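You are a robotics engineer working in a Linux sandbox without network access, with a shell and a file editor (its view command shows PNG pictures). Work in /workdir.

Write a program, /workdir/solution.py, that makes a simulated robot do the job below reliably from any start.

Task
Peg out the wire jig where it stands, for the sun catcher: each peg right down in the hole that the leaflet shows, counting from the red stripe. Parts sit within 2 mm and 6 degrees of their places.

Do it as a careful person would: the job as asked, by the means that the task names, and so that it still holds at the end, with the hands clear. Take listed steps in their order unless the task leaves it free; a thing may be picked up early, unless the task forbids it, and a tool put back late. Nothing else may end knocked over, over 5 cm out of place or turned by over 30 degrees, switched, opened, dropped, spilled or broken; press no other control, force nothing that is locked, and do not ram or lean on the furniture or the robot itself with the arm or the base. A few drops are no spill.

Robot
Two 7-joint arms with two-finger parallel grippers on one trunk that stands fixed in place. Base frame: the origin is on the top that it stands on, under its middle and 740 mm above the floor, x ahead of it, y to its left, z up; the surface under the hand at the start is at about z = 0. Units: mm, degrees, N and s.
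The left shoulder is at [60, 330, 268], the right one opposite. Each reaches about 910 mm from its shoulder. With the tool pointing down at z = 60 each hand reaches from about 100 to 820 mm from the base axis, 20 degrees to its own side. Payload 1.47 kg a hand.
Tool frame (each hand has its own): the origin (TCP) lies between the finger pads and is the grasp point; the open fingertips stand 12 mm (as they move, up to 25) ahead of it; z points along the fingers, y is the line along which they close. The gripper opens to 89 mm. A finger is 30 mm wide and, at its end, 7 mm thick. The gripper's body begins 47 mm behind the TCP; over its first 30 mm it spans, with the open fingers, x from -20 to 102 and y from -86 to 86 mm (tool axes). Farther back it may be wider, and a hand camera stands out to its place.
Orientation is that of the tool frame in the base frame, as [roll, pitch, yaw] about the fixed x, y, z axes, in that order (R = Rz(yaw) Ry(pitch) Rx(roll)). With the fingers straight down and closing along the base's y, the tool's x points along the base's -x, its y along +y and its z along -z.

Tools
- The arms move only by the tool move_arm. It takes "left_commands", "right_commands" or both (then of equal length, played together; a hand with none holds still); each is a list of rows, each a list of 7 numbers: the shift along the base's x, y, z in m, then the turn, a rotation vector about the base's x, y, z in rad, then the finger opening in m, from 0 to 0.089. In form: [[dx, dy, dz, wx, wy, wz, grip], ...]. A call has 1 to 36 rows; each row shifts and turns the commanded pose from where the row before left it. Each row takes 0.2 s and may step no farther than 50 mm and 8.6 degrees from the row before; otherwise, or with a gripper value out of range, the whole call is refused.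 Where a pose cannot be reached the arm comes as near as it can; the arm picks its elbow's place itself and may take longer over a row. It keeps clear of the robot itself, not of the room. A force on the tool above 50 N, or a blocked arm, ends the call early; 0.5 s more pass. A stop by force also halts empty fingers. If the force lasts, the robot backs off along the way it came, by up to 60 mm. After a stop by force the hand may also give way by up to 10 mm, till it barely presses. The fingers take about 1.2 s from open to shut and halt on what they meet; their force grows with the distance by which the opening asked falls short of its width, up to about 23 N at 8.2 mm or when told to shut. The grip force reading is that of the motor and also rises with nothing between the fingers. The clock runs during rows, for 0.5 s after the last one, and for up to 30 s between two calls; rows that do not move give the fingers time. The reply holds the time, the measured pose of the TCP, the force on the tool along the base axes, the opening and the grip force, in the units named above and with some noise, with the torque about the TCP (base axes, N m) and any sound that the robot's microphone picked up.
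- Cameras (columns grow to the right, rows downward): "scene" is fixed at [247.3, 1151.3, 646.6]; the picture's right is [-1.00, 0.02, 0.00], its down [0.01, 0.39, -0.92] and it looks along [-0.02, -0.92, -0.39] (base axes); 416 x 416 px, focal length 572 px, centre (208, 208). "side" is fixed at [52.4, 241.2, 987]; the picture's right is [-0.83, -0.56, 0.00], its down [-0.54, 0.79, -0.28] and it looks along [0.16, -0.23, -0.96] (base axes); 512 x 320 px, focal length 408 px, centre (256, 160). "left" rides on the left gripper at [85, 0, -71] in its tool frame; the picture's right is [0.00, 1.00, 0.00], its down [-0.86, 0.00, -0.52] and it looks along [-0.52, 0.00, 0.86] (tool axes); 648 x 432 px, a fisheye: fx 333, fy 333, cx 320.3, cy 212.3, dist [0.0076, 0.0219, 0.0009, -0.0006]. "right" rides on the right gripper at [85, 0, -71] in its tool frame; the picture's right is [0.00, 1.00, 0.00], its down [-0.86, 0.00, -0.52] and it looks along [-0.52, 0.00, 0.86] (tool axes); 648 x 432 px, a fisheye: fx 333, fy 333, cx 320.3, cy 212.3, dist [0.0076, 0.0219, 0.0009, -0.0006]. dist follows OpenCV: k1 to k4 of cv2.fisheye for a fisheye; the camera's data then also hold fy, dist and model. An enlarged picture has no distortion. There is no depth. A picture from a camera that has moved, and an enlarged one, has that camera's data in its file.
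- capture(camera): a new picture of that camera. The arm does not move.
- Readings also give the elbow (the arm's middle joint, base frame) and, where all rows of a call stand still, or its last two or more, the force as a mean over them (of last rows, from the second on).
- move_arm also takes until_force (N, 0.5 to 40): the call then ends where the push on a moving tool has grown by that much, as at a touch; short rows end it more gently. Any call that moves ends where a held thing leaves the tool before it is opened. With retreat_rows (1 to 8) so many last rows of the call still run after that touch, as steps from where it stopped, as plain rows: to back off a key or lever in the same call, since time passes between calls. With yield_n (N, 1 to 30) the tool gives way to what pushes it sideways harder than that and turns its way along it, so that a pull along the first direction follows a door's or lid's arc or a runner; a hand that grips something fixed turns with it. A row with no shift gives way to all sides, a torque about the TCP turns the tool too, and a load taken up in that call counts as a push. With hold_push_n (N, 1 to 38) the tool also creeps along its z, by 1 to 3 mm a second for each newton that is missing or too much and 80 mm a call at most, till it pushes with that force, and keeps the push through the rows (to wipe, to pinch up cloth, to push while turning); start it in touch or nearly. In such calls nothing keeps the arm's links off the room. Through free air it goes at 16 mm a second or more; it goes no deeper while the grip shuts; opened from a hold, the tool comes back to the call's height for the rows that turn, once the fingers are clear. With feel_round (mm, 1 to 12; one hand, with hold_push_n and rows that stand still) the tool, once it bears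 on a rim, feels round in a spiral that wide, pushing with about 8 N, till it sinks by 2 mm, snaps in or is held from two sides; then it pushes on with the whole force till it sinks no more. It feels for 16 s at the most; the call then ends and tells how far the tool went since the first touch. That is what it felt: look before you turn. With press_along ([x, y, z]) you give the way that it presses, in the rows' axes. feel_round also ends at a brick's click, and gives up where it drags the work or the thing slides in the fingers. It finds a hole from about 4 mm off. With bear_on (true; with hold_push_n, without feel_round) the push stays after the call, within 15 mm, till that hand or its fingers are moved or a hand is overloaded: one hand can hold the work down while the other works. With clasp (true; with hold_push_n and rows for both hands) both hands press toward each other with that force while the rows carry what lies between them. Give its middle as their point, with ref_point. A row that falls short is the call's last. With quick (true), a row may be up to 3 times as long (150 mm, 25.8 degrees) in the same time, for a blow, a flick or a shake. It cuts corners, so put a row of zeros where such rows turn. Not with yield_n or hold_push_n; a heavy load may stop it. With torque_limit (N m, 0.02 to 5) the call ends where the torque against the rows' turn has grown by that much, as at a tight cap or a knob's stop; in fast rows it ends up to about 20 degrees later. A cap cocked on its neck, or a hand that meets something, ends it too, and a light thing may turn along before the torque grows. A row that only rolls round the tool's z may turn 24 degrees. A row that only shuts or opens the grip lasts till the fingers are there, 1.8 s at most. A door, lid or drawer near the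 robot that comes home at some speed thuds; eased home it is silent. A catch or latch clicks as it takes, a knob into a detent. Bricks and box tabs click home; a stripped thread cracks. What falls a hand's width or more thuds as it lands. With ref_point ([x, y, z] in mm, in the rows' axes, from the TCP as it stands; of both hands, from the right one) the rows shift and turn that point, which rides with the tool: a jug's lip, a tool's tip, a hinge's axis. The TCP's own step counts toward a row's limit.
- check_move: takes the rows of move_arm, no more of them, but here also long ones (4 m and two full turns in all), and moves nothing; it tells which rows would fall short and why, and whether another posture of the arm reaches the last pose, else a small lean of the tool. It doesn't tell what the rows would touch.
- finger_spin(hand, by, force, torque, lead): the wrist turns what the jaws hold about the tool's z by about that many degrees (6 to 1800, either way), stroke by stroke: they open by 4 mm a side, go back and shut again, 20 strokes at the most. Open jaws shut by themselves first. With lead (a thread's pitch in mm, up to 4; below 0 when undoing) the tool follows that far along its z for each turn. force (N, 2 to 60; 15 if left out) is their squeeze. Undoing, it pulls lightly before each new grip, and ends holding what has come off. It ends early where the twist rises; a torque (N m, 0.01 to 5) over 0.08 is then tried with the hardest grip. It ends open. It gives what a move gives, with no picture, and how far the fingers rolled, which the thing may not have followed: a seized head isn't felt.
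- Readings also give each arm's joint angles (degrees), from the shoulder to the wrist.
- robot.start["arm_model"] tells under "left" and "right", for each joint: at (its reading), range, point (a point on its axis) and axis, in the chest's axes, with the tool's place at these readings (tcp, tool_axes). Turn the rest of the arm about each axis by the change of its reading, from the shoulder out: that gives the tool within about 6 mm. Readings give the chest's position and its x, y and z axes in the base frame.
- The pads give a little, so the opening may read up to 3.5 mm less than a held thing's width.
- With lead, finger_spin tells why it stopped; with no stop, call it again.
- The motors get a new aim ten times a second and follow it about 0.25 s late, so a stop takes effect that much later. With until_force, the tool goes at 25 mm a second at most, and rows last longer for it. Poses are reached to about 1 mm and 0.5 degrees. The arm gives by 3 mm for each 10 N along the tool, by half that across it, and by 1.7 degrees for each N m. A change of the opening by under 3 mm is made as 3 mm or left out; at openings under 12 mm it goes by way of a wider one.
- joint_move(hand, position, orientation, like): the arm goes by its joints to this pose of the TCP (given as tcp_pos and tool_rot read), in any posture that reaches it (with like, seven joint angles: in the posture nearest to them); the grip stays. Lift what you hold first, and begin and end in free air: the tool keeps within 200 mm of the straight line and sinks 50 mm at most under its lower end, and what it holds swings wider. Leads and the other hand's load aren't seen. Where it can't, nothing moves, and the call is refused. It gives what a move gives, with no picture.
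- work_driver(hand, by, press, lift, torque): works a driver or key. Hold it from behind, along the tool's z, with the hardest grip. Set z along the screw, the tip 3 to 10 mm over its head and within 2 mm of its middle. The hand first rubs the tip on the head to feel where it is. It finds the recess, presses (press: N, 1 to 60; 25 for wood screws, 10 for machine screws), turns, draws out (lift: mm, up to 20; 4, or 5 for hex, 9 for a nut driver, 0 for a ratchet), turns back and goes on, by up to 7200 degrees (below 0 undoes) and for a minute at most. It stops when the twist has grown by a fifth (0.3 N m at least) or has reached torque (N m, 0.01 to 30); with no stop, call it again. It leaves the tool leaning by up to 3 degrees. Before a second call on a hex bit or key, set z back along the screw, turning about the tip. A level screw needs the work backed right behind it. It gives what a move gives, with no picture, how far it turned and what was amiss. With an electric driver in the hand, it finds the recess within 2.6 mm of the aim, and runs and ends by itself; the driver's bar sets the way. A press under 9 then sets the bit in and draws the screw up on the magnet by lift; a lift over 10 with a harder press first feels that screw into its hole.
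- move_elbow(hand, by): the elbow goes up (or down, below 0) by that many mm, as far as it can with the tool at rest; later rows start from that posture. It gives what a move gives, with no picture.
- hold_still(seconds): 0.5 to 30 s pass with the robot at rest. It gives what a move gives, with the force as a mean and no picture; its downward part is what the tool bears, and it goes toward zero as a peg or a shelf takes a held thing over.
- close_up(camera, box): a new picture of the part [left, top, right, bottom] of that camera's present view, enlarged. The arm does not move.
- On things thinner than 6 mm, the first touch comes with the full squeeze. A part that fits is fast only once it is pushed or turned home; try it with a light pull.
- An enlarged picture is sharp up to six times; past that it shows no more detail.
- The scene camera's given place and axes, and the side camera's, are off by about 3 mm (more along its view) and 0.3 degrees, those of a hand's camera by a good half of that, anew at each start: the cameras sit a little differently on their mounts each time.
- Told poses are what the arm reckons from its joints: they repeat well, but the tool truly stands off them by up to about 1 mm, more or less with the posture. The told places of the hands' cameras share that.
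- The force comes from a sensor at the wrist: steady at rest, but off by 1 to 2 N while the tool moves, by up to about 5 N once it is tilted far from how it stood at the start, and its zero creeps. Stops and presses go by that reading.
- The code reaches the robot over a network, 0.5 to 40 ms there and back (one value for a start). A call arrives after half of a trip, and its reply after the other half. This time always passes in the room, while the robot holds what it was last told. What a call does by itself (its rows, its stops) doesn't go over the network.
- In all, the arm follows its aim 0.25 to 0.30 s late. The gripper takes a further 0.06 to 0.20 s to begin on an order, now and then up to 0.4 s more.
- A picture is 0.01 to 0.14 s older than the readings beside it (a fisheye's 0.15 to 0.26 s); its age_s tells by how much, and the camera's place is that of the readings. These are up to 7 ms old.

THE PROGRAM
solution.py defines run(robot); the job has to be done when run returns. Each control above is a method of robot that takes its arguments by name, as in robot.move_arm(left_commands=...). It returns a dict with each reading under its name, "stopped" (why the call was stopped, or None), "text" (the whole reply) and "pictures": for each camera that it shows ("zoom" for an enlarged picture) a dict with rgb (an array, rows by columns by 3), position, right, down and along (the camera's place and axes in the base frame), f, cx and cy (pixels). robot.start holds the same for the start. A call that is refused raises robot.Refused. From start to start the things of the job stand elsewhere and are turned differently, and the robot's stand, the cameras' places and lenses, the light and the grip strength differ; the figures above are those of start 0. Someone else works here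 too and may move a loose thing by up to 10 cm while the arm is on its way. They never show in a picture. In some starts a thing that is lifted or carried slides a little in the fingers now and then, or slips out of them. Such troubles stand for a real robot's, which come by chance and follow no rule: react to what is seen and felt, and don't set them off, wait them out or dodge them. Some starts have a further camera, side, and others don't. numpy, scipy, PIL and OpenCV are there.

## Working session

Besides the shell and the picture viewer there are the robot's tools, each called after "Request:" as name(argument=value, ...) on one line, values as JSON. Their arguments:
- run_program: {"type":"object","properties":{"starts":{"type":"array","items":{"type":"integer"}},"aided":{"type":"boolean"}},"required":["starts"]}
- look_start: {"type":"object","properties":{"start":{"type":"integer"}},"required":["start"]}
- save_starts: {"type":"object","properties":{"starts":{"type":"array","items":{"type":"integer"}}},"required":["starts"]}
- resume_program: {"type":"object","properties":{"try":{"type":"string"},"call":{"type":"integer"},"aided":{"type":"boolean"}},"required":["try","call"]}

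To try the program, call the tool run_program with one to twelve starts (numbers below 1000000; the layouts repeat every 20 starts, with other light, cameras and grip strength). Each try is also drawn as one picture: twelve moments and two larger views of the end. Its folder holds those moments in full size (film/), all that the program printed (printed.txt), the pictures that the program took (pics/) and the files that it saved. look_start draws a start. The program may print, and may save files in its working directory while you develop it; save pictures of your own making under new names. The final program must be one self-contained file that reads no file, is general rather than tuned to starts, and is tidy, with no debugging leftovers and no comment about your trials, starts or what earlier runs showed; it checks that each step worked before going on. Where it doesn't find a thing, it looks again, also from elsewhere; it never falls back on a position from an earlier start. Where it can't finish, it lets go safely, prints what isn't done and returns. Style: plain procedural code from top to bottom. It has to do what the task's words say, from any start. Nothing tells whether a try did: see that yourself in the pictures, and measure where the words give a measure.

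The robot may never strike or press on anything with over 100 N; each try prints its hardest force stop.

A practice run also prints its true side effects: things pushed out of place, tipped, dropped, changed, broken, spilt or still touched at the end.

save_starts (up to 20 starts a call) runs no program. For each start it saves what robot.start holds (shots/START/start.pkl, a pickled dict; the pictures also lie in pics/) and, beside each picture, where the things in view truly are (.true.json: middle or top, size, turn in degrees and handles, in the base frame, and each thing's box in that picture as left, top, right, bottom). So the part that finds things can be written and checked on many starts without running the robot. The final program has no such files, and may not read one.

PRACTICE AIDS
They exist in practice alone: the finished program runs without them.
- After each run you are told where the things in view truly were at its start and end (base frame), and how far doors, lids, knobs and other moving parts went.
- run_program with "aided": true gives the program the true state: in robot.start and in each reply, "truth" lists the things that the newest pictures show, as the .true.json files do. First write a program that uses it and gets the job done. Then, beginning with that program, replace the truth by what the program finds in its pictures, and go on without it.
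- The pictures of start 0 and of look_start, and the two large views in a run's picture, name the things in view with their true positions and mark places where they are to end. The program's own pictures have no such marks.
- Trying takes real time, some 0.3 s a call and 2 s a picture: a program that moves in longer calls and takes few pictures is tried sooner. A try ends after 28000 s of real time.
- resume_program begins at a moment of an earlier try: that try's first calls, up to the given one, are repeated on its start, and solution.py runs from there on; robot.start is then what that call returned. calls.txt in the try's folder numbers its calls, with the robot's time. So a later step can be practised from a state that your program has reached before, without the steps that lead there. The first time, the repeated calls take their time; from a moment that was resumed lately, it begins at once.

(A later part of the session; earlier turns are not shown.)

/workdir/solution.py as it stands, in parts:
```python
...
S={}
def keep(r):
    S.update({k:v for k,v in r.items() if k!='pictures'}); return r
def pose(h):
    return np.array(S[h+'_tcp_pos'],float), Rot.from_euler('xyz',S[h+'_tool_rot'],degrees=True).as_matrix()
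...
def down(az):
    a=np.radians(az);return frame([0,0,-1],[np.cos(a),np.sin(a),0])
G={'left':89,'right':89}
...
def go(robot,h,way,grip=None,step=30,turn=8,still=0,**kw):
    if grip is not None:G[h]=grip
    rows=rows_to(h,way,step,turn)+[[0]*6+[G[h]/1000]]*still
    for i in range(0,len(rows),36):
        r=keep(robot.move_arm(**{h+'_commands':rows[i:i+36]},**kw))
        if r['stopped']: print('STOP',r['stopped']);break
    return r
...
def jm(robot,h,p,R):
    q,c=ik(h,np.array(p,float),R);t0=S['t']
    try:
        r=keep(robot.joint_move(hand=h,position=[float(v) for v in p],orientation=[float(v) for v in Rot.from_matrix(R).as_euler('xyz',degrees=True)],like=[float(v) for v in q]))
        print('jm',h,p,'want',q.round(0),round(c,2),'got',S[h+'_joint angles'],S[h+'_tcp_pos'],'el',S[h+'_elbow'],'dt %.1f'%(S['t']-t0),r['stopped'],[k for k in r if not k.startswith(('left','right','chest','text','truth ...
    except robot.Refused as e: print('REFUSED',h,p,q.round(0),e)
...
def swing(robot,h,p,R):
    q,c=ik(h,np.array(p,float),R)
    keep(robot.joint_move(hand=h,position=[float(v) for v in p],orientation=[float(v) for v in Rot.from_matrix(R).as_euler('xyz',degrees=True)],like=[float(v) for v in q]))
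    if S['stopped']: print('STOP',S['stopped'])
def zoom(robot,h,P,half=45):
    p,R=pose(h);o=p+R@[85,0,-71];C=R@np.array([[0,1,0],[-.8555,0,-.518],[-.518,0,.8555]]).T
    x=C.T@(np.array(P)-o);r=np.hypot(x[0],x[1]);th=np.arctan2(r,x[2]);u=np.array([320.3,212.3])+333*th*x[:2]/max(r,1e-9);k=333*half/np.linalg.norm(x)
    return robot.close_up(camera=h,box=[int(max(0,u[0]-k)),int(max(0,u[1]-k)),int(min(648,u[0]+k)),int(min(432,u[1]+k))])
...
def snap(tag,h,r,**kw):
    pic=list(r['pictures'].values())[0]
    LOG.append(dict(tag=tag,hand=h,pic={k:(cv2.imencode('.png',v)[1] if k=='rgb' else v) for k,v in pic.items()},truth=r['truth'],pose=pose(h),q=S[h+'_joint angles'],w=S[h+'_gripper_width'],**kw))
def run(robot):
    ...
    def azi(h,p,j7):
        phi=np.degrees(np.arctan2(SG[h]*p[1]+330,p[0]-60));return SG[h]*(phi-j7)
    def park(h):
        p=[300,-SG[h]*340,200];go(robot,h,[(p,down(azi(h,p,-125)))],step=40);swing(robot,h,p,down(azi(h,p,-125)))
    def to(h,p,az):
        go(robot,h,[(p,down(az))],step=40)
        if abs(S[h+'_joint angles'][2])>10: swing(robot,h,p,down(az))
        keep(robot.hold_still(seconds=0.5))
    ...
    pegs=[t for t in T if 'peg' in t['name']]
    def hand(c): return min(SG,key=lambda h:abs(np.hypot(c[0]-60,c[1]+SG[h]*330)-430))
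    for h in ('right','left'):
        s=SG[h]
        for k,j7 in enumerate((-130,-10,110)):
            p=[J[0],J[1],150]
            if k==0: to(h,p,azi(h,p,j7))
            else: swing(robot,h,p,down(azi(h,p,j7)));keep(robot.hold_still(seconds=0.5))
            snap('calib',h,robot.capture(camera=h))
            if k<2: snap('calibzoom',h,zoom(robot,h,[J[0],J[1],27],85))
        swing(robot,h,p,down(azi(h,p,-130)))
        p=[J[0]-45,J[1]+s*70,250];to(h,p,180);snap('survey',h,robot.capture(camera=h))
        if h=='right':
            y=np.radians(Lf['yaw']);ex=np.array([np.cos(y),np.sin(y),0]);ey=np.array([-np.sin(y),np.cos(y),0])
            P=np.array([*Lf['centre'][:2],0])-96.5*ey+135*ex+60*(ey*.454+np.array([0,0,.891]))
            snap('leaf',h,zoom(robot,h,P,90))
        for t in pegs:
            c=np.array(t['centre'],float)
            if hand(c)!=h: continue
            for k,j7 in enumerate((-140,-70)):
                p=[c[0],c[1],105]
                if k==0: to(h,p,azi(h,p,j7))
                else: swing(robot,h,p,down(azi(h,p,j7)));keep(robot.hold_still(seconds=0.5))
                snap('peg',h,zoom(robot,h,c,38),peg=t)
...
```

View /workdir/v.png

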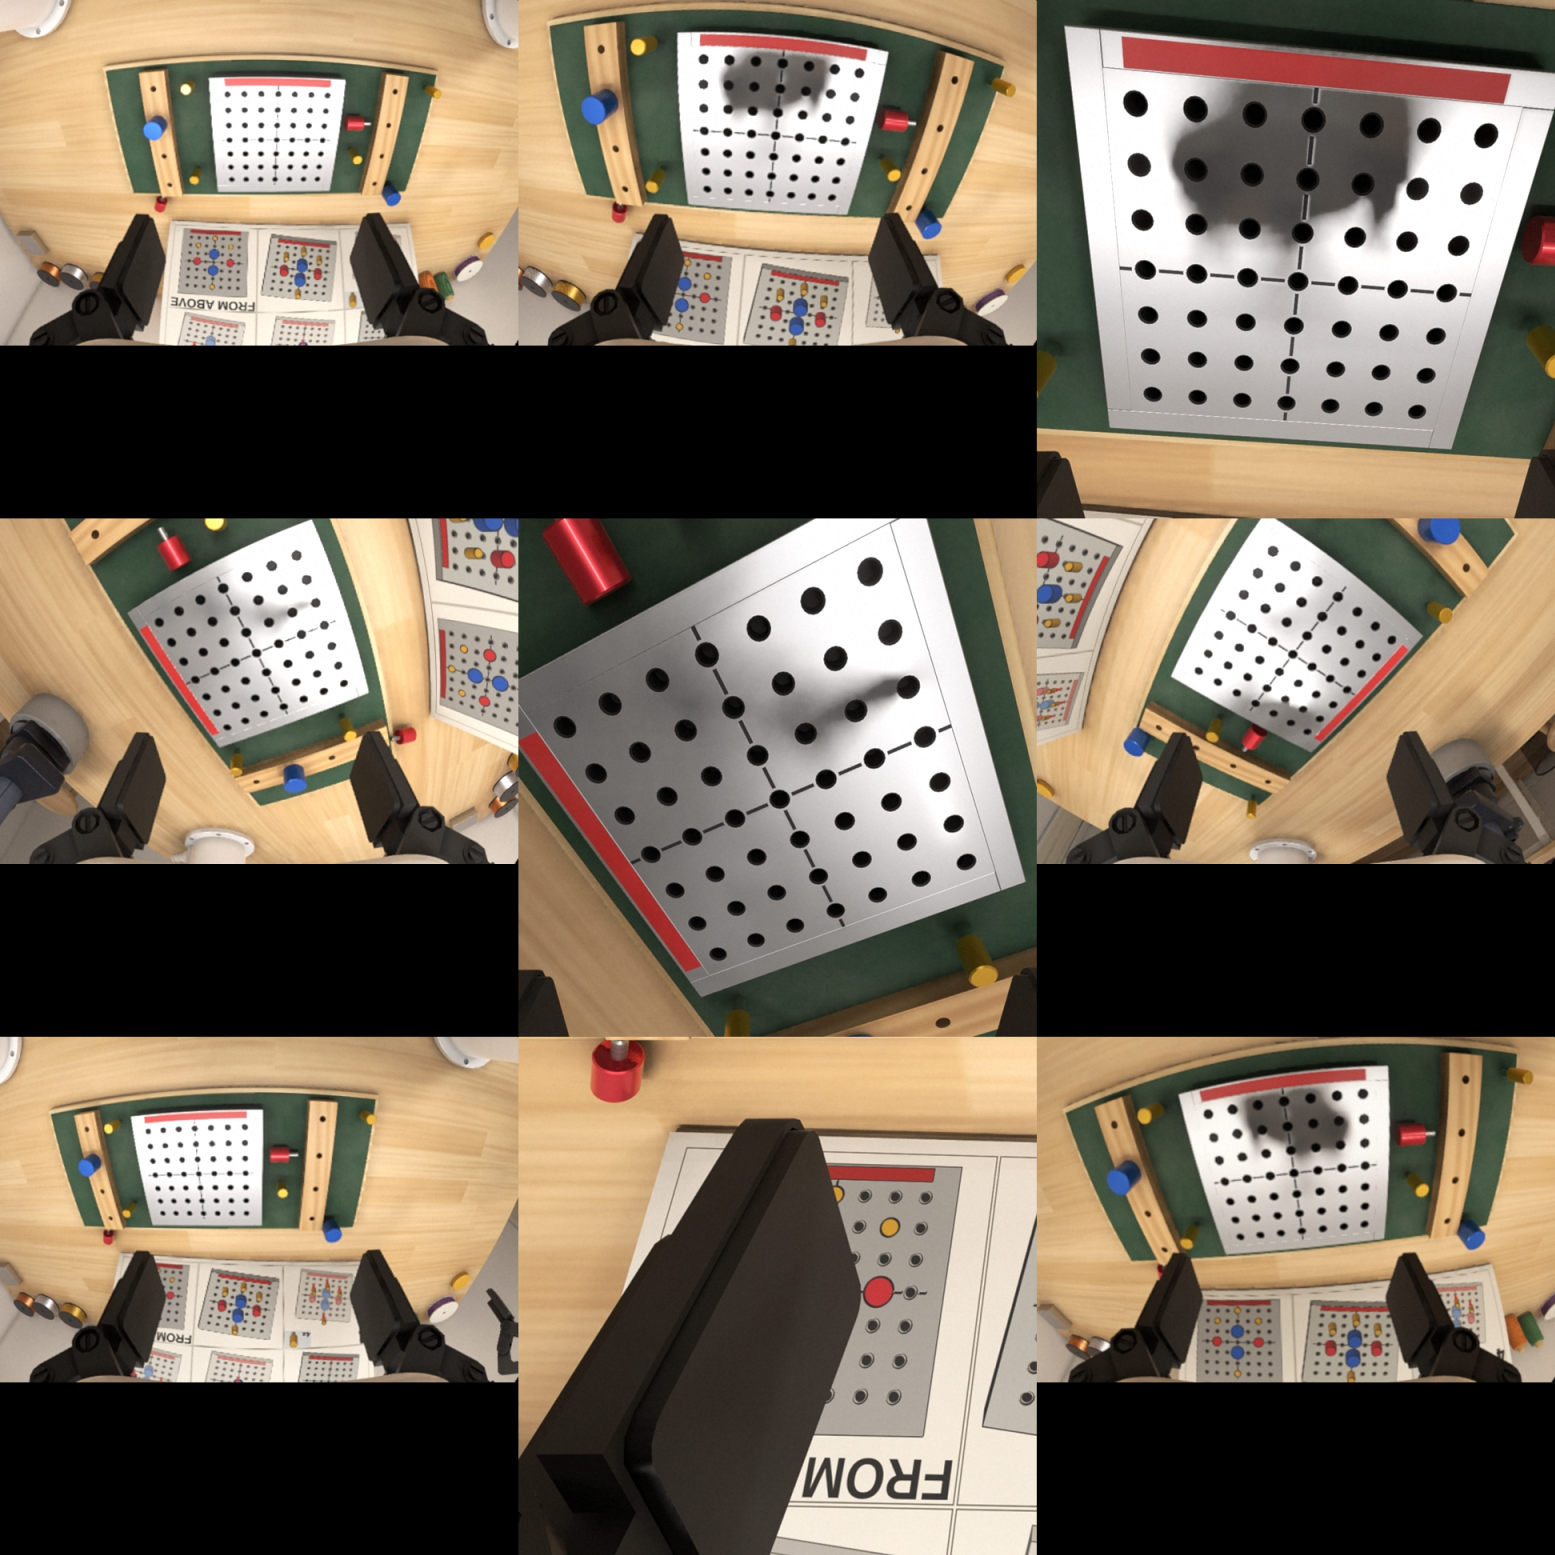

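View /workdir/v2.png

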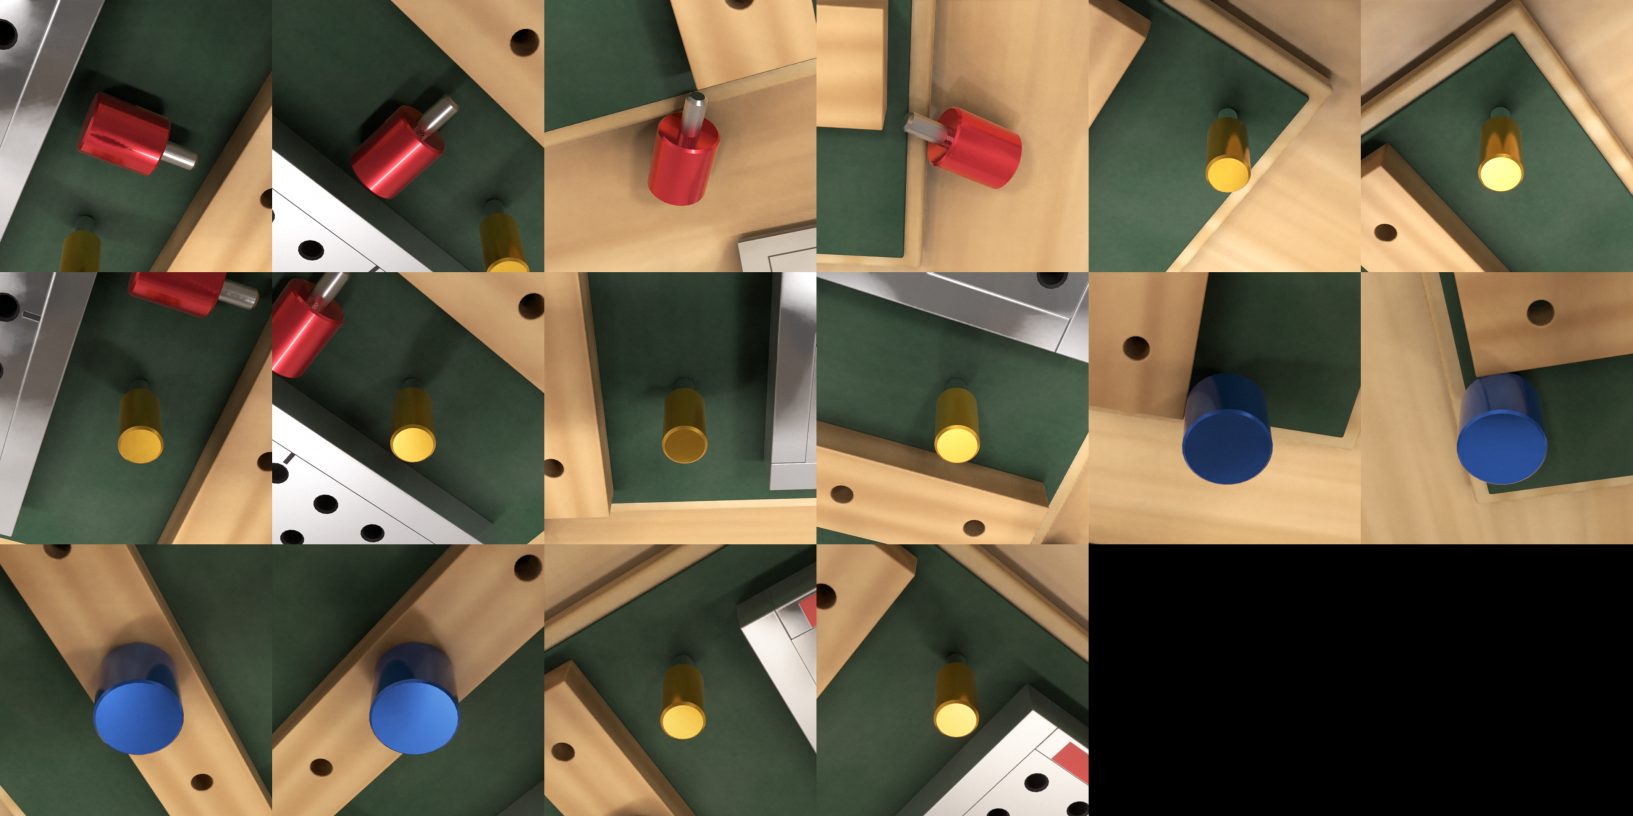

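```bash
cd /workdir; python3 - <<'E'
s=open('solution.py').read()
s=s.replace("p=[300,-SG[h]*340,200];go(robot,h,[(p,down(azi(h,p,-125)))],step=40);swing(robot,h,p,down(azi(h,p,-125)))",
"p=[390,-SG[h]*400,200];m=(pose(h)[0]+p)/2;go(robot,h,[(m,down(azi(h,m,-65))),(p,down(azi(h,p,0)))],step=40,grip=40);swing(robot,h,p,down(azi(h,p,0)));G[h]=89")
s=s.replace("""        go(robot,h,[(p,down(az))],step=40)
""","""        if abs(S[h+'_joint angles'][6])<20:
            m=(pose(h)[0]+p)/2;m[0]=min(m[0],290);go(robot,h,[(m,down(azi(h,m,-65)))],step=40)
        go(robot,h,[(p,down(az))],step=40)
""")
s=s.replace("""    keep(robot.joint_move(hand=h,position=[float(v) for v in p],orientation=[float(v) for v in Rot.from_matrix(R).as_euler('xyz',degrees=True)],like=[float(v) for v in q]))
    if S['stopped']""","""    try: keep(robot.joint_move(hand=h,position=[float(v) for v in p],orientation=[float(v) for v in Rot.from_matrix(R).as_euler('xyz',degrees=True)],like=[float(v) for v in q]))
    except robot.Refused: print('refused',h,p,q);go(robot,h,[(p,R)])
    if S['stopped']""")
s=s.replace("""        if h=='right':
            y=""","""        if 1:
            y=""")
s=s.replace("""            snap('leaf',h,zoom(robot,h,P,90))""","""            if hand(P-[60,0,0])==h:
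                to(h,[P[0]-60,P[1],220],180 if h=='left' else min(180,azi(h,P-[60,0,0],-160)));snap('leaf',h,zoom(robot,h,P,90))""")
s=s.replace("def hand(c): return min(SG,key=lambda h:abs(np.hypot(c[0]-60,c[1]+SG[h]*330)-430))",
"def hand(c): return min(SG,key=lambda h:abs(np.hypot(c[0]-60,c[1]+SG[h]*330)-410))")
s=s.replace("if k<2: snap('calibzoom'","if J[0]==230: snap('calibzoom'")
open('solution.py','w').write(s)
E
cp solution.py dev/collect.py
```

```text
(no output)
```

Request:
run_program(starts=[1,2,3,5,7,8,9,11,12,14], aided=true)

```text
start 1: the program ran to its end; ended at 137 s after 104 calls; force stops 0; side effects: none; picture: runs/007_start1/film.png
truly, at the start (base frame, mm): large blue peg middle [296.0, 135.0, 28.0], turned -105.0 degrees; large blue peg middle [179.0, -175.0, 28.0], turned 37.0 degrees; medium red peg middle [194.0, 118.0, 28.0], turned -25.0 degrees; medium red peg middle [340.0, -182.0, 17.0], turned 74.0 degrees; small gold peg middle [151.0, 135.0, 28.0], turned 41.0 degrees; small gold peg middle [253.0, 80.0, 30.0], turned -90.0 degrees; small gold peg middle [116.0, -152.0, 17.0], turned -176.0 degrees; small gold peg middle [267.0, -168.0, 28.0], turned -177.0 degrees; jig leaflet middle [468.0, -13.0, 133.0], turned -89.0 degrees; orange thread cone middle [590.0, 313.0, 38.0], turned 90.0 degrees; blue thread cone middle [607.0, 255.0, 38.0], turned 90.0 degrees; green thread cone middle [605.0, 370.0, 38.0], turned 90.0 degrees; beeswax cake middle [485.0, 460.0, 7.0], turned 90.0 degrees; wire jig middle [230.0, -65.0, 19.0], turned -90.0 degrees; green project board middle [230.0, -65.0, 13.0], turned -90.0 degrees; ribbon reel middle [580.0, 455.0, 11.0], turned 90.0 degrees
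truly, at the end (base frame, mm): large blue peg middle [296.0, 135.0, 28.0], turned -105.0 degrees; large blue peg middle [179.0, -175.0, 28.0], turned 37.0 degrees; medium red peg middle [194.0, 118.0, 28.0], turned -25.0 degrees; medium red peg middle [340.0, -182.0, 17.0], turned 74.0 degrees; small gold peg middle [151.0, 135.0, 28.0], turned 41.0 degrees; small gold peg middle [253.0, 80.0, 30.0], turned -90.0 degrees; small gold peg middle [116.0, -152.0, 17.0], turned -176.0 degrees; small gold peg middle [267.0, -168.0, 28.0], turned -177.0 degrees; beeswax cake middle [485.0, 460.0, 7.0], turned 90.0 degrees; ribbon reel middle [580.0, 455.0, 11.0], turned 90.0 degrees; green thread cone middle [605.0, 370.0, 38.0], turned 90.0 degrees; brass wire reel middle [595.0, -445.0, 15.0], turned 90.0 degrees; silver wire reel middle [580.0, -530.0, 15.0], turned 90.0 degrees; steel bench block middle [480.0, -610.0, 10.0], turned 98.0 degrees; copper wire reel middle [590.0, -615.0, 15.0], turned 90.0 degrees; jig leaflet middle [468.0, -13.0, 133.0], turned -89.0 degrees

start 2: the program ran to its end; ended at 133 s after 95 calls; force stops 0; side effects: none; picture: runs/007_start2/film.png
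truly, at the start (base frame, mm): large blue peg middle [405.0, 202.0, 28.0], turned -170.0 degrees; large blue peg middle [310.0, -22.0, 28.0], turned 113.0 degrees; medium red peg middle [281.0, 300.0, 28.0], turned -36.0 degrees; medium red peg middle [445.0, -3.0, 17.0], turned -13.0 degrees; small gold peg middle [237.0, 277.0, 28.0], turned -168.0 degrees; small gold peg middle [353.0, 230.0, 30.0], turned -90.0 degrees; small gold peg middle [263.0, -60.0, 30.0], turned -90.0 degrees; small gold peg middle [353.0, -60.0, 30.0], turned -90.0 degrees; jig leaflet middle [591.0, 35.0, 133.0], turned -90.0 degrees; wire jig middle [330.0, 85.0, 19.0], turned -90.0 degrees; green project board middle [330.0, 85.0, 13.0], turned -90.0 degrees; beeswax cake middle [585.0, 610.0, 7.0], turned 90.0 degrees; orange thread cone middle [690.0, 463.0, 38.0], turned 90.0 degrees; blue thread cone middle [707.0, 405.0, 38.0], turned 90.0 degrees; green thread cone middle [705.0, 520.0, 38.0], turned 90.0 degrees; ribbon reel middle [680.0, 605.0, 11.0], turned 90.0 degrees
truly, at the end (base frame, mm): large blue peg middle [405.0, 202.0, 28.0], turned -170.0 degrees; large blue peg middle [310.0, -22.0, 28.0], turned 113.0 degrees; medium red peg middle [281.0, 300.0, 28.0], turned -36.0 degrees; medium red peg middle [445.0, -3.0, 17.0], turned -13.0 degrees; small gold peg middle [237.0, 277.0, 28.0], turned -168.0 degrees; small gold peg middle [353.0, 230.0, 30.0], turned -90.0 degrees; small gold peg middle [263.0, -60.0, 30.0], turned -90.0 degrees; small gold peg middle [353.0, -60.0, 30.0], turned -90.0 degrees; steel bench block middle [580.0, -460.0, 10.0], turned 98.0 degrees; silver wire reel middle [680.0, -380.0, 15.0], turned 90.0 degrees; beeswax cake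 middle [585.0, 610.0, 7.0], turned 90.0 degrees; orange thread cone middle [690.0, 463.0, 38.0], turned 90.0 degrees; copper wire reel middle [690.0, -465.0, 15.0], turned 90.0 degrees; blue thread cone middle [707.0, 405.0, 38.0], turned 90.0 degrees; wire jig middle [330.0, 85.0, 19.0], turned -90.0 degrees; brass wire reel middle [695.0, -295.0, 15.0], turned 90.0 degrees

start 3: the program ran to its end; ended at 134 s after 96 calls; force stops 0; side effects: none; picture: runs/007_start3/film.png
truly, at the start (base frame, mm): large blue peg middle [497.0, 152.0, 17.0], turned 92.0 degrees; large blue peg middle [308.0, -210.0, 30.0], turned -90.0 degrees; medium red peg middle [307.0, 80.0, 30.0], turned -90.0 degrees; medium red peg middle [424.0, -235.0, 28.0], turned -19.0 degrees; small gold peg middle [256.0, 166.0, 17.0], turned 10.0 degrees; small gold peg middle [331.0, 49.0, 28.0], turned 41.0 degrees; small gold peg middle [263.0, -210.0, 30.0], turned -90.0 degrees; small gold peg middle [353.0, -210.0, 30.0], turned -90.0 degrees; jig leaflet middle [572.0, -135.0, 133.0], turned -86.0 degrees; wire jig middle [330.0, -65.0, 19.0], turned -90.0 degrees; green project board middle [330.0, -65.0, 13.0], turned -90.0 degrees
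truly, at the end (base frame, mm): large blue peg middle [497.0, 152.0, 17.0], turned 92.0 degrees; large blue peg middle [308.0, -210.0, 30.0], turned -90.0 degrees; medium red peg middle [307.0, 80.0, 30.0], turned -90.0 degrees; medium red peg middle [424.0, -235.0, 28.0], turned -19.0 degrees; small gold peg middle [256.0, 166.0, 17.0], turned 10.0 degrees; small gold peg middle [331.0, 49.0, 28.0], turned 41.0 degrees; small gold peg middle [263.0, -210.0, 30.0], turned -90.0 degrees; small gold peg middle [353.0, -210.0, 30.0], turned -90.0 degrees; beeswax cake middle [585.0, 460.0, 7.0], turned 90.0 degrees; jig leaflet middle [572.0, -135.0, 133.0], turned -86.0 degrees; steel bench block middle [580.0, -610.0, 10.0], turned 98.0 degrees; ribbon reel middle [680.0, 455.0, 11.0], turned 90.0 degrees; orange thread cone middle [690.0, 313.0, 38.0], turned 90.0 degrees; green thread cone middle [705.0, 370.0, 38.0], turned 90.0 degrees; silver wire reel middle [680.0, -530.0, 15.0], turned 90.0 degrees; wire jig middle [330.0, -65.0, 19.0], turned -90.0 degrees

start 5: the program ran to its end; ended at 122 s after 107 calls; force stops 0; side effects: none; picture: runs/007_start5/film.png
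truly, at the start (base frame, mm): large blue peg middle [250.0, 202.0, 28.0], turned -109.0 degrees; large blue peg middle [158.0, -160.0, 30.0], turned -90.0 degrees; medium red peg middle [145.0, 181.0, 28.0], turned 62.0 degrees; medium red peg middle [236.0, -125.0, 28.0], turned 168.0 degrees; small gold peg middle [83.0, 140.0, 28.0], turned -7.0 degrees; small gold peg middle [207.0, 159.0, 28.0], turned 84.0 degrees; small gold peg middle [118.0, -179.0, 30.0], turned 8.0 degrees; small gold peg middle [178.0, -124.0, 28.0], turned 87.0 degrees; jig leaflet middle [410.0, -29.0, 133.0], turned -89.0 degrees; green thread cone middle [555.0, 420.0, 38.0], turned 90.0 degrees; orange thread cone middle [540.0, 363.0, 38.0], turned 90.0 degrees; ribbon reel middle [530.0, 505.0, 11.0], turned 90.0 degrees; beeswax cake middle [435.0, 510.0, 7.0], turned 90.0 degrees; blue thread cone middle [557.0, 305.0, 38.0], turned 90.0 degrees; wire jig middle [180.0, -15.0, 19.0], turned -90.0 degrees; green project board middle [180.0, -15.0, 13.0], turned -90.0 degrees
truly, at the end (base frame, mm): large blue peg middle [250.0, 202.0, 28.0], turned -109.0 degrees; large blue peg middle [158.0, -160.0, 30.0], turned -90.0 degrees; medium red peg middle [145.0, 181.0, 28.0], turned 62.0 degrees; medium red peg middle [236.0, -125.0, 28.0], turned 168.0 degrees; small gold peg middle [83.0, 140.0, 28.0], turned -7.0 degrees; small gold peg middle [207.0, 159.0, 28.0], turned 84.0 degrees; small gold peg middle [118.0, -179.0, 30.0], turned 8.0 degrees; small gold peg middle [178.0, -124.0, 28.0], turned 87.0 degrees; beeswax cake middle [435.0, 510.0, 7.0], turned 90.0 degrees; orange thread cone middle [540.0, 363.0, 38.0], turned 90.0 degrees; green thread cone middle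 [555.0, 420.0, 38.0], turned 90.0 degrees; brass wire reel middle [545.0, -395.0, 15.0], turned 90.0 degrees; silver wire reel middle [530.0, -480.0, 15.0], turned 90.0 degrees; steel bench block middle [430.0, -560.0, 10.0], turned 98.0 degrees; blue thread cone middle [557.0, 305.0, 38.0], turned 90.0 degrees; ribbon reel middle [530.0, 505.0, 11.0], turned 90.0 degrees
STOP stopped (left hand): the arm was blocked; the commanded pose is now the measured one
refused right [np.float64(250.0), np.float64(202.0), 105] [  70.36   25.82    0.    103.51    0.     50.67 -139.99]
refused right [np.float64(250.0), np.float64(202.0), 105] [ 70.36  25.83   0.   103.49   0.    50.67 -69.98]
refused right [np.float64(145.0), np.float64(181.0), 105] [  80.57   17.88    0.    115.51    0.     46.61 -139.99]
refused right [np.float64(145.0), np.float64(181.0), 105] [ 80.57  17.89   0.   115.5    0.    46.61 -69.98]
refused right [np.float64(83.0), np.float64(140.0), 105] [  87.21   10.07    0.    126.52    0.     43.41 -139.99]
refused right [np.float64(83.0), np.float64(140.0), 105] [ 87.21  10.08   0.   126.51   0.    43.41 -69.98]
refused right [np.float64(207.0), np.float64(159.0), 105] [  73.28   16.65    0.    117.3     0.     46.05 -139.98]
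refused right [np.float64(207.0), np.float64(159.0), 105] [ 73.28  16.66   0.   117.28   0.    46.05 -69.98]
STOP stopped in row 14 (right hand): the arm was blocked (forearm on something outside); the commanded pose is now the measured one
refused left [np.float64(118.0), np.float64(-179.0), 105] [  83.51   16.89    0.    116.95   -0.     46.15 -140.  ]
refused left [np.float64(118.0), np.float64(-179.0), 105] [ 83.52  16.9    0.   116.94  -0.    46.16 -69.99]

start 7: the program ran to its end; ended at 143 s after 100 calls; force stops 0; side effects: none; picture: runs/007_start7/film.png
truly, at the start (base frame, mm): large blue peg middle [368.0, 247.0, 28.0], turned 138.0 degrees; large blue peg middle [258.0, -110.0, 30.0], turned -90.0 degrees; medium red peg middle [282.0, 259.0, 17.0], turned -173.0 degrees; medium red peg middle [384.0, -135.0, 17.0], turned -73.0 degrees; small gold peg middle [201.0, 261.0, 17.0], turned -163.0 degrees; small gold peg middle [302.0, 277.0, 6.0], turned -167.0 degrees; small gold peg middle [176.0, -117.0, 17.0], turned 139.0 degrees; small gold peg middle [303.0, -110.0, 30.0], turned -90.0 degrees; jig leaflet middle [513.0, -48.0, 133.0], turned -90.0 degrees; beeswax cake middle [535.0, 560.0, 7.0], turned 90.0 degrees; wire jig middle [280.0, 35.0, 19.0], turned -90.0 degrees; green project board middle [280.0, 35.0, 13.0], turned -90.0 degrees; orange thread cone middle [640.0, 413.0, 38.0], turned 90.0 degrees; green thread cone middle [655.0, 470.0, 38.0], turned 90.0 degrees; ribbon reel middle [630.0, 555.0, 11.0], turned 90.0 degrees; blue thread cone middle [657.0, 355.0, 38.0], turned 90.0 degrees
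truly, at the end (base frame, mm): large blue peg middle [368.0, 247.0, 28.0], turned 138.0 degrees; large blue peg middle [258.0, -110.0, 30.0], turned -90.0 degrees; medium red peg middle [282.0, 259.0, 17.0], turned -173.0 degrees; medium red peg middle [384.0, -135.0, 17.0], turned -73.0 degrees; small gold peg middle [201.0, 261.0, 17.0], turned -163.0 degrees; small gold peg middle [302.0, 277.0, 6.0], turned -167.0 degrees; small gold peg middle [176.0, -117.0, 17.0], turned 139.0 degrees; small gold peg middle [303.0, -110.0, 30.0], turned -90.0 degrees; steel bench block middle [530.0, -510.0, 10.0], turned 98.0 degrees; beeswax cake middle [535.0, 560.0, 7.0], turned 90.0 degrees; orange thread cone middle [640.0, 413.0, 38.0], turned 90.0 degrees; silver wire reel middle [630.0, -430.0, 15.0], turned 90.0 degrees; brass wire reel middle [645.0, -345.0, 15.0], turned 90.0 degrees; blue thread cone middle [657.0, 355.0, 38.0], turned 90.0 degrees; green thread cone middle [655.0, 470.0, 38.0], turned 90.0 degrees; copper wire reel middle [640.0, -515.0, 15.0], turned 90.0 degrees
refused right [np.float64(201.0), np.float64(261.0), 105] [ 76.58  33.59   0.    91.11   0.    55.29 -70.01]

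start 8: the program ran to its end; ended at 137 s after 97 calls; force stops 0; side effects: none; picture: runs/007_start8/film.png
truly, at the start (base frame, mm): large blue peg middle [411.0, 274.0, 17.0], turned -97.0 degrees; large blue peg middle [308.0, -160.0, 30.0], turned -90.0 degrees; medium red peg middle [278.0, 201.0, 28.0], turned -75.0 degrees; medium red peg middle [469.0, -148.0, 9.0], turned -92.0 degrees; small gold peg middle [262.0, 130.0, 30.0], turned -90.0 degrees; small gold peg middle [337.0, 100.0, 28.0], turned -170.0 degrees; small gold peg middle [237.0, -139.0, 28.0], turned -171.0 degrees; small gold peg middle [374.0, -126.0, 28.0], turned -77.0 degrees; wire jig middle [330.0, -15.0, 19.0], turned -90.0 degrees; jig leaflet middle [592.0, -95.0, 133.0], turned -90.0 degrees; green project board middle [330.0, -15.0, 13.0], turned -90.0 degrees; beeswax cake middle [585.0, 510.0, 7.0], turned 90.0 degrees; orange thread cone middle [690.0, 363.0, 38.0], turned 90.0 degrees; green thread cone middle [705.0, 420.0, 38.0], turned 90.0 degrees; ribbon reel middle [680.0, 505.0, 11.0], turned 90.0 degrees; blue thread cone middle [707.0, 305.0, 38.0], turned 90.0 degrees
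truly, at the end (base frame, mm): large blue peg middle [411.0, 274.0, 17.0], turned -97.0 degrees; large blue peg middle [308.0, -160.0, 30.0], turned -90.0 degrees; medium red peg middle [278.0, 201.0, 28.0], turned -75.0 degrees; medium red peg middle [469.0, -148.0, 9.0], turned -92.0 degrees; small gold peg middle [262.0, 130.0, 30.0], turned -90.0 degrees; small gold peg middle [337.0, 100.0, 28.0], turned -170.0 degrees; small gold peg middle [237.0, -139.0, 28.0], turned -171.0 degrees; small gold peg middle [374.0, -126.0, 28.0], turned -77.0 degrees; beeswax cake middle [585.0, 510.0, 7.0], turned 90.0 degrees; steel bench block middle [580.0, -560.0, 10.0], turned 98.0 degrees; orange thread cone middle [690.0, 363.0, 38.0], turned 90.0 degrees; silver wire reel middle [680.0, -480.0, 15.0], turned 90.0 degrees; brass wire reel middle [695.0, -395.0, 15.0], turned 90.0 degrees; green thread cone middle [705.0, 420.0, 38.0], turned 90.0 degrees; ribbon reel middle [680.0, 505.0, 11.0], turned 90.0 degrees; blue thread cone middle [707.0, 305.0, 38.0], turned 90.0 degrees

start 9: the program ran to its end; ended at 136 s after 97 calls; force stops 0; side effects: none; picture: runs/007_start9/film.png
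truly, at the start (base frame, mm): large blue peg middle [428.0, 150.0, 28.0], turned 137.0 degrees; large blue peg middle [309.0, -76.0, 28.0], turned -70.0 degrees; medium red peg middle [307.0, 180.0, 30.0], turned -90.0 degrees; medium red peg middle [418.0, -68.0, 28.0], turned -23.0 degrees; small gold peg middle [220.0, 179.0, 17.0], turned 18.0 degrees; small gold peg middle [352.0, 180.0, 30.0], turned -90.0 degrees; small gold peg middle [260.0, -130.0, 30.0], turned 75.0 degrees; small gold peg middle [348.0, -133.0, 28.0], turned -75.0 degrees; jig leaflet middle [588.0, -32.0, 133.0], turned -82.0 degrees; wire jig middle [330.0, 35.0, 19.0], turned -90.0 degrees; green project board middle [330.0, 35.0, 13.0], turned -90.0 degrees; teal project board middle [580.0, 240.0, 692.0], turned -90.0 degrees
truly, at the end (base frame, mm): large blue peg middle [428.0, 150.0, 28.0], turned 137.0 degrees; large blue peg middle [309.0, -76.0, 28.0], turned -70.0 degrees; medium red peg middle [307.0, 180.0, 30.0], turned -90.0 degrees; medium red peg middle [418.0, -68.0, 28.0], turned -23.0 degrees; small gold peg middle [220.0, 179.0, 17.0], turned 18.0 degrees; small gold peg middle [352.0, 180.0, 30.0], turned -90.0 degrees; small gold peg middle [260.0, -130.0, 30.0], turned 75.0 degrees; small gold peg middle [348.0, -133.0, 28.0], turned -75.0 degrees; steel bench block middle [580.0, -510.0, 10.0], turned 98.0 degrees; beeswax cake middle [585.0, 560.0, 7.0], turned 90.0 degrees; orange thread cone middle [690.0, 413.0, 38.0], turned 90.0 degrees; silver wire reel middle [680.0, -430.0, 15.0], turned 90.0 degrees; brass wire reel middle [695.0, -345.0, 15.0], turned 90.0 degrees; blue thread cone middle [707.0, 355.0, 38.0], turned 90.0 degrees; green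 thread cone middle [705.0, 470.0, 38.0], turned 90.0 degrees; copper wire reel middle [690.0, -515.0, 15.0], turned 90.0 degrees

start 11: the program ran to its end; ended at 133 s after 98 calls; force stops 0; side effects: none; picture: runs/007_start11/film.png
truly, at the start (base frame, mm): large blue peg middle [495.0, 92.0, 17.0], turned 146.0 degrees; large blue peg middle [308.0, -260.0, 30.0], turned -90.0 degrees; medium red peg middle [283.0, -9.0, 28.0], turned 1.0 degrees; medium red peg middle [398.0, -260.0, 30.0], turned -90.0 degrees; small gold peg middle [262.0, 30.0, 30.0], turned -90.0 degrees; small gold peg middle [338.0, -10.0, 17.0], turned -179.0 degrees; small gold peg middle [263.0, -260.0, 30.0], turned -90.0 degrees; small gold peg middle [352.0, -232.0, 28.0], turned 170.0 degrees; jig leaflet middle [591.0, -175.0, 133.0], turned -97.0 degrees; wire jig middle [330.0, -115.0, 19.0], turned -90.0 degrees; green project board middle [330.0, -115.0, 13.0], turned -90.0 degrees
truly, at the end (base frame, mm): large blue peg middle [495.0, 92.0, 17.0], turned 146.0 degrees; large blue peg middle [308.0, -260.0, 30.0], turned -90.0 degrees; medium red peg middle [283.0, -9.0, 28.0], turned 1.0 degrees; medium red peg middle [398.0, -260.0, 30.0], turned -90.0 degrees; small gold peg middle [262.0, 30.0, 30.0], turned -90.0 degrees; small gold peg middle [338.0, -10.0, 17.0], turned -179.0 degrees; small gold peg middle [263.0, -260.0, 30.0], turned -90.0 degrees; small gold peg middle [352.0, -232.0, 28.0], turned 170.0 degrees; beeswax cake middle [585.0, 410.0, 7.0], turned 90.0 degrees; jig leaflet middle [591.0, -175.0, 133.0], turned -97.0 degrees; wire jig middle [330.0, -115.0, 19.0], turned -90.0 degrees; ribbon reel middle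 [680.0, 405.0, 11.0], turned 90.0 degrees; green project board middle [330.0, -115.0, 13.0], turned -90.0 degrees; green thread cone middle [705.0, 320.0, 38.0], turned 90.0 degrees; orange thread cone middle [690.0, 263.0, 38.0], turned 90.0 degrees; steel bench block middle [580.0, -660.0, 10.0], turned 98.0 degrees

start 12: the program ran to its end; ended at 134 s after 96 calls; force stops 0; side effects: none; picture: runs/007_start12/film.png
truly, at the start (base frame, mm): large blue peg middle [440.0, 182.0, 17.0], turned 89.0 degrees; large blue peg middle [309.0, -117.0, 23.0], turned 1.0 degrees; medium red peg middle [304.0, 170.0, 28.0], turned 95.0 degrees; medium red peg middle [439.0, -89.0, 17.0], turned 151.0 degrees; small gold peg middle [226.0, 181.0, 17.0], turned 140.0 degrees; small gold peg middle [352.0, 130.0, 30.0], turned -90.0 degrees; small gold peg middle [262.0, -160.0, 30.0], turned -90.0 degrees; small gold peg middle [352.0, -160.0, 30.0], turned -90.0 degrees; jig leaflet middle [587.0, -45.0, 133.0], turned -89.0 degrees; wire jig middle [330.0, -15.0, 19.0], turned -90.0 degrees; green project board middle [330.0, -15.0, 13.0], turned -90.0 degrees; beeswax cake middle [585.0, 510.0, 7.0], turned 90.0 degrees; orange thread cone middle [690.0, 363.0, 38.0], turned 90.0 degrees; green thread cone middle [705.0, 420.0, 38.0], turned 90.0 degrees; blue thread cone middle [707.0, 305.0, 38.0], turned 90.0 degrees; ribbon reel middle [680.0, 505.0, 11.0], turned 90.0 degrees
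truly, at the end (base frame, mm): large blue peg middle [440.0, 182.0, 17.0], turned 89.0 degrees; large blue peg middle [309.0, -117.0, 23.0], turned 1.0 degrees; medium red peg middle [304.0, 170.0, 28.0], turned 95.0 degrees; medium red peg middle [439.0, -89.0, 17.0], turned 151.0 degrees; small gold peg middle [226.0, 181.0, 17.0], turned 140.0 degrees; small gold peg middle [352.0, 130.0, 30.0], turned -90.0 degrees; small gold peg middle [262.0, -160.0, 30.0], turned -90.0 degrees; small gold peg middle [352.0, -160.0, 30.0], turned -90.0 degrees; beeswax cake middle [585.0, 510.0, 7.0], turned 90.0 degrees; steel bench block middle [580.0, -560.0, 10.0], turned 98.0 degrees; orange thread cone middle [690.0, 363.0, 38.0], turned 90.0 degrees; silver wire reel middle [680.0, -480.0, 15.0], turned 90.0 degrees; brass wire reel middle [695.0, -395.0, 15.0], turned 90.0 degrees; green thread cone middle [705.0, 420.0, 38.0], turned 90.0 degrees; ribbon reel middle [680.0, 505.0, 11.0], turned 90.0 degrees; blue thread cone middle [707.0, 305.0, 38.0], turned 90.0 degrees

start 14: the program ran to its end; ended at 131 s after 96 calls; force stops 0; side effects: none; picture: runs/007_start14/film.png
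truly, at the start (base frame, mm): large blue peg middle [436.0, 227.0, 17.0], turned 117.0 degrees; large blue peg middle [308.0, -60.0, 30.0], turned -90.0 degrees; medium red peg middle [289.0, 309.0, 17.0], turned -163.0 degrees; medium red peg middle [444.0, -53.0, 17.0], turned -17.0 degrees; small gold peg middle [238.0, 285.0, 28.0], turned -116.0 degrees; small gold peg middle [392.0, 192.0, 28.0], turned 89.0 degrees; small gold peg middle [243.0, -80.0, 30.0], turned 167.0 degrees; small gold peg middle [331.0, -22.0, 28.0], turned -142.0 degrees; jig leaflet middle [578.0, 54.0, 133.0], turned -86.0 degrees; wire jig middle [330.0, 85.0, 19.0], turned -90.0 degrees; green project board middle [330.0, 85.0, 13.0], turned -90.0 degrees; beeswax cake middle [585.0, 610.0, 7.0], turned 90.0 degrees
truly, at the end (base frame, mm): large blue peg middle [436.0, 227.0, 17.0], turned 117.0 degrees; large blue peg middle [308.0, -60.0, 30.0], turned -90.0 degrees; medium red peg middle [289.0, 309.0, 17.0], turned -163.0 degrees; medium red peg middle [444.0, -53.0, 17.0], turned -17.0 degrees; small gold peg middle [238.0, 285.0, 28.0], turned -116.0 degrees; small gold peg middle [392.0, 192.0, 28.0], turned 89.0 degrees; small gold peg middle [243.0, -80.0, 30.0], turned 167.0 degrees; small gold peg middle [331.0, -22.0, 28.0], turned -142.0 degrees; steel bench block middle [580.0, -460.0, 10.0], turned 98.0 degrees; silver wire reel middle [680.0, -380.0, 15.0], turned 90.0 degrees; beeswax cake middle [585.0, 610.0, 7.0], turned 90.0 degrees; orange thread cone middle [690.0, 463.0, 38.0], turned 90.0 degrees; copper wire reel middle [690.0, -465.0, 15.0], turned 90.0 degrees; blue thread cone middle [707.0, 405.0, 38.0], turned 90.0 degrees; wire jig middle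 [330.0, 85.0, 19.0], turned -90.0 degrees; brass wire reel middle [695.0, -295.0, 15.0], turned 90.0 degrees
```

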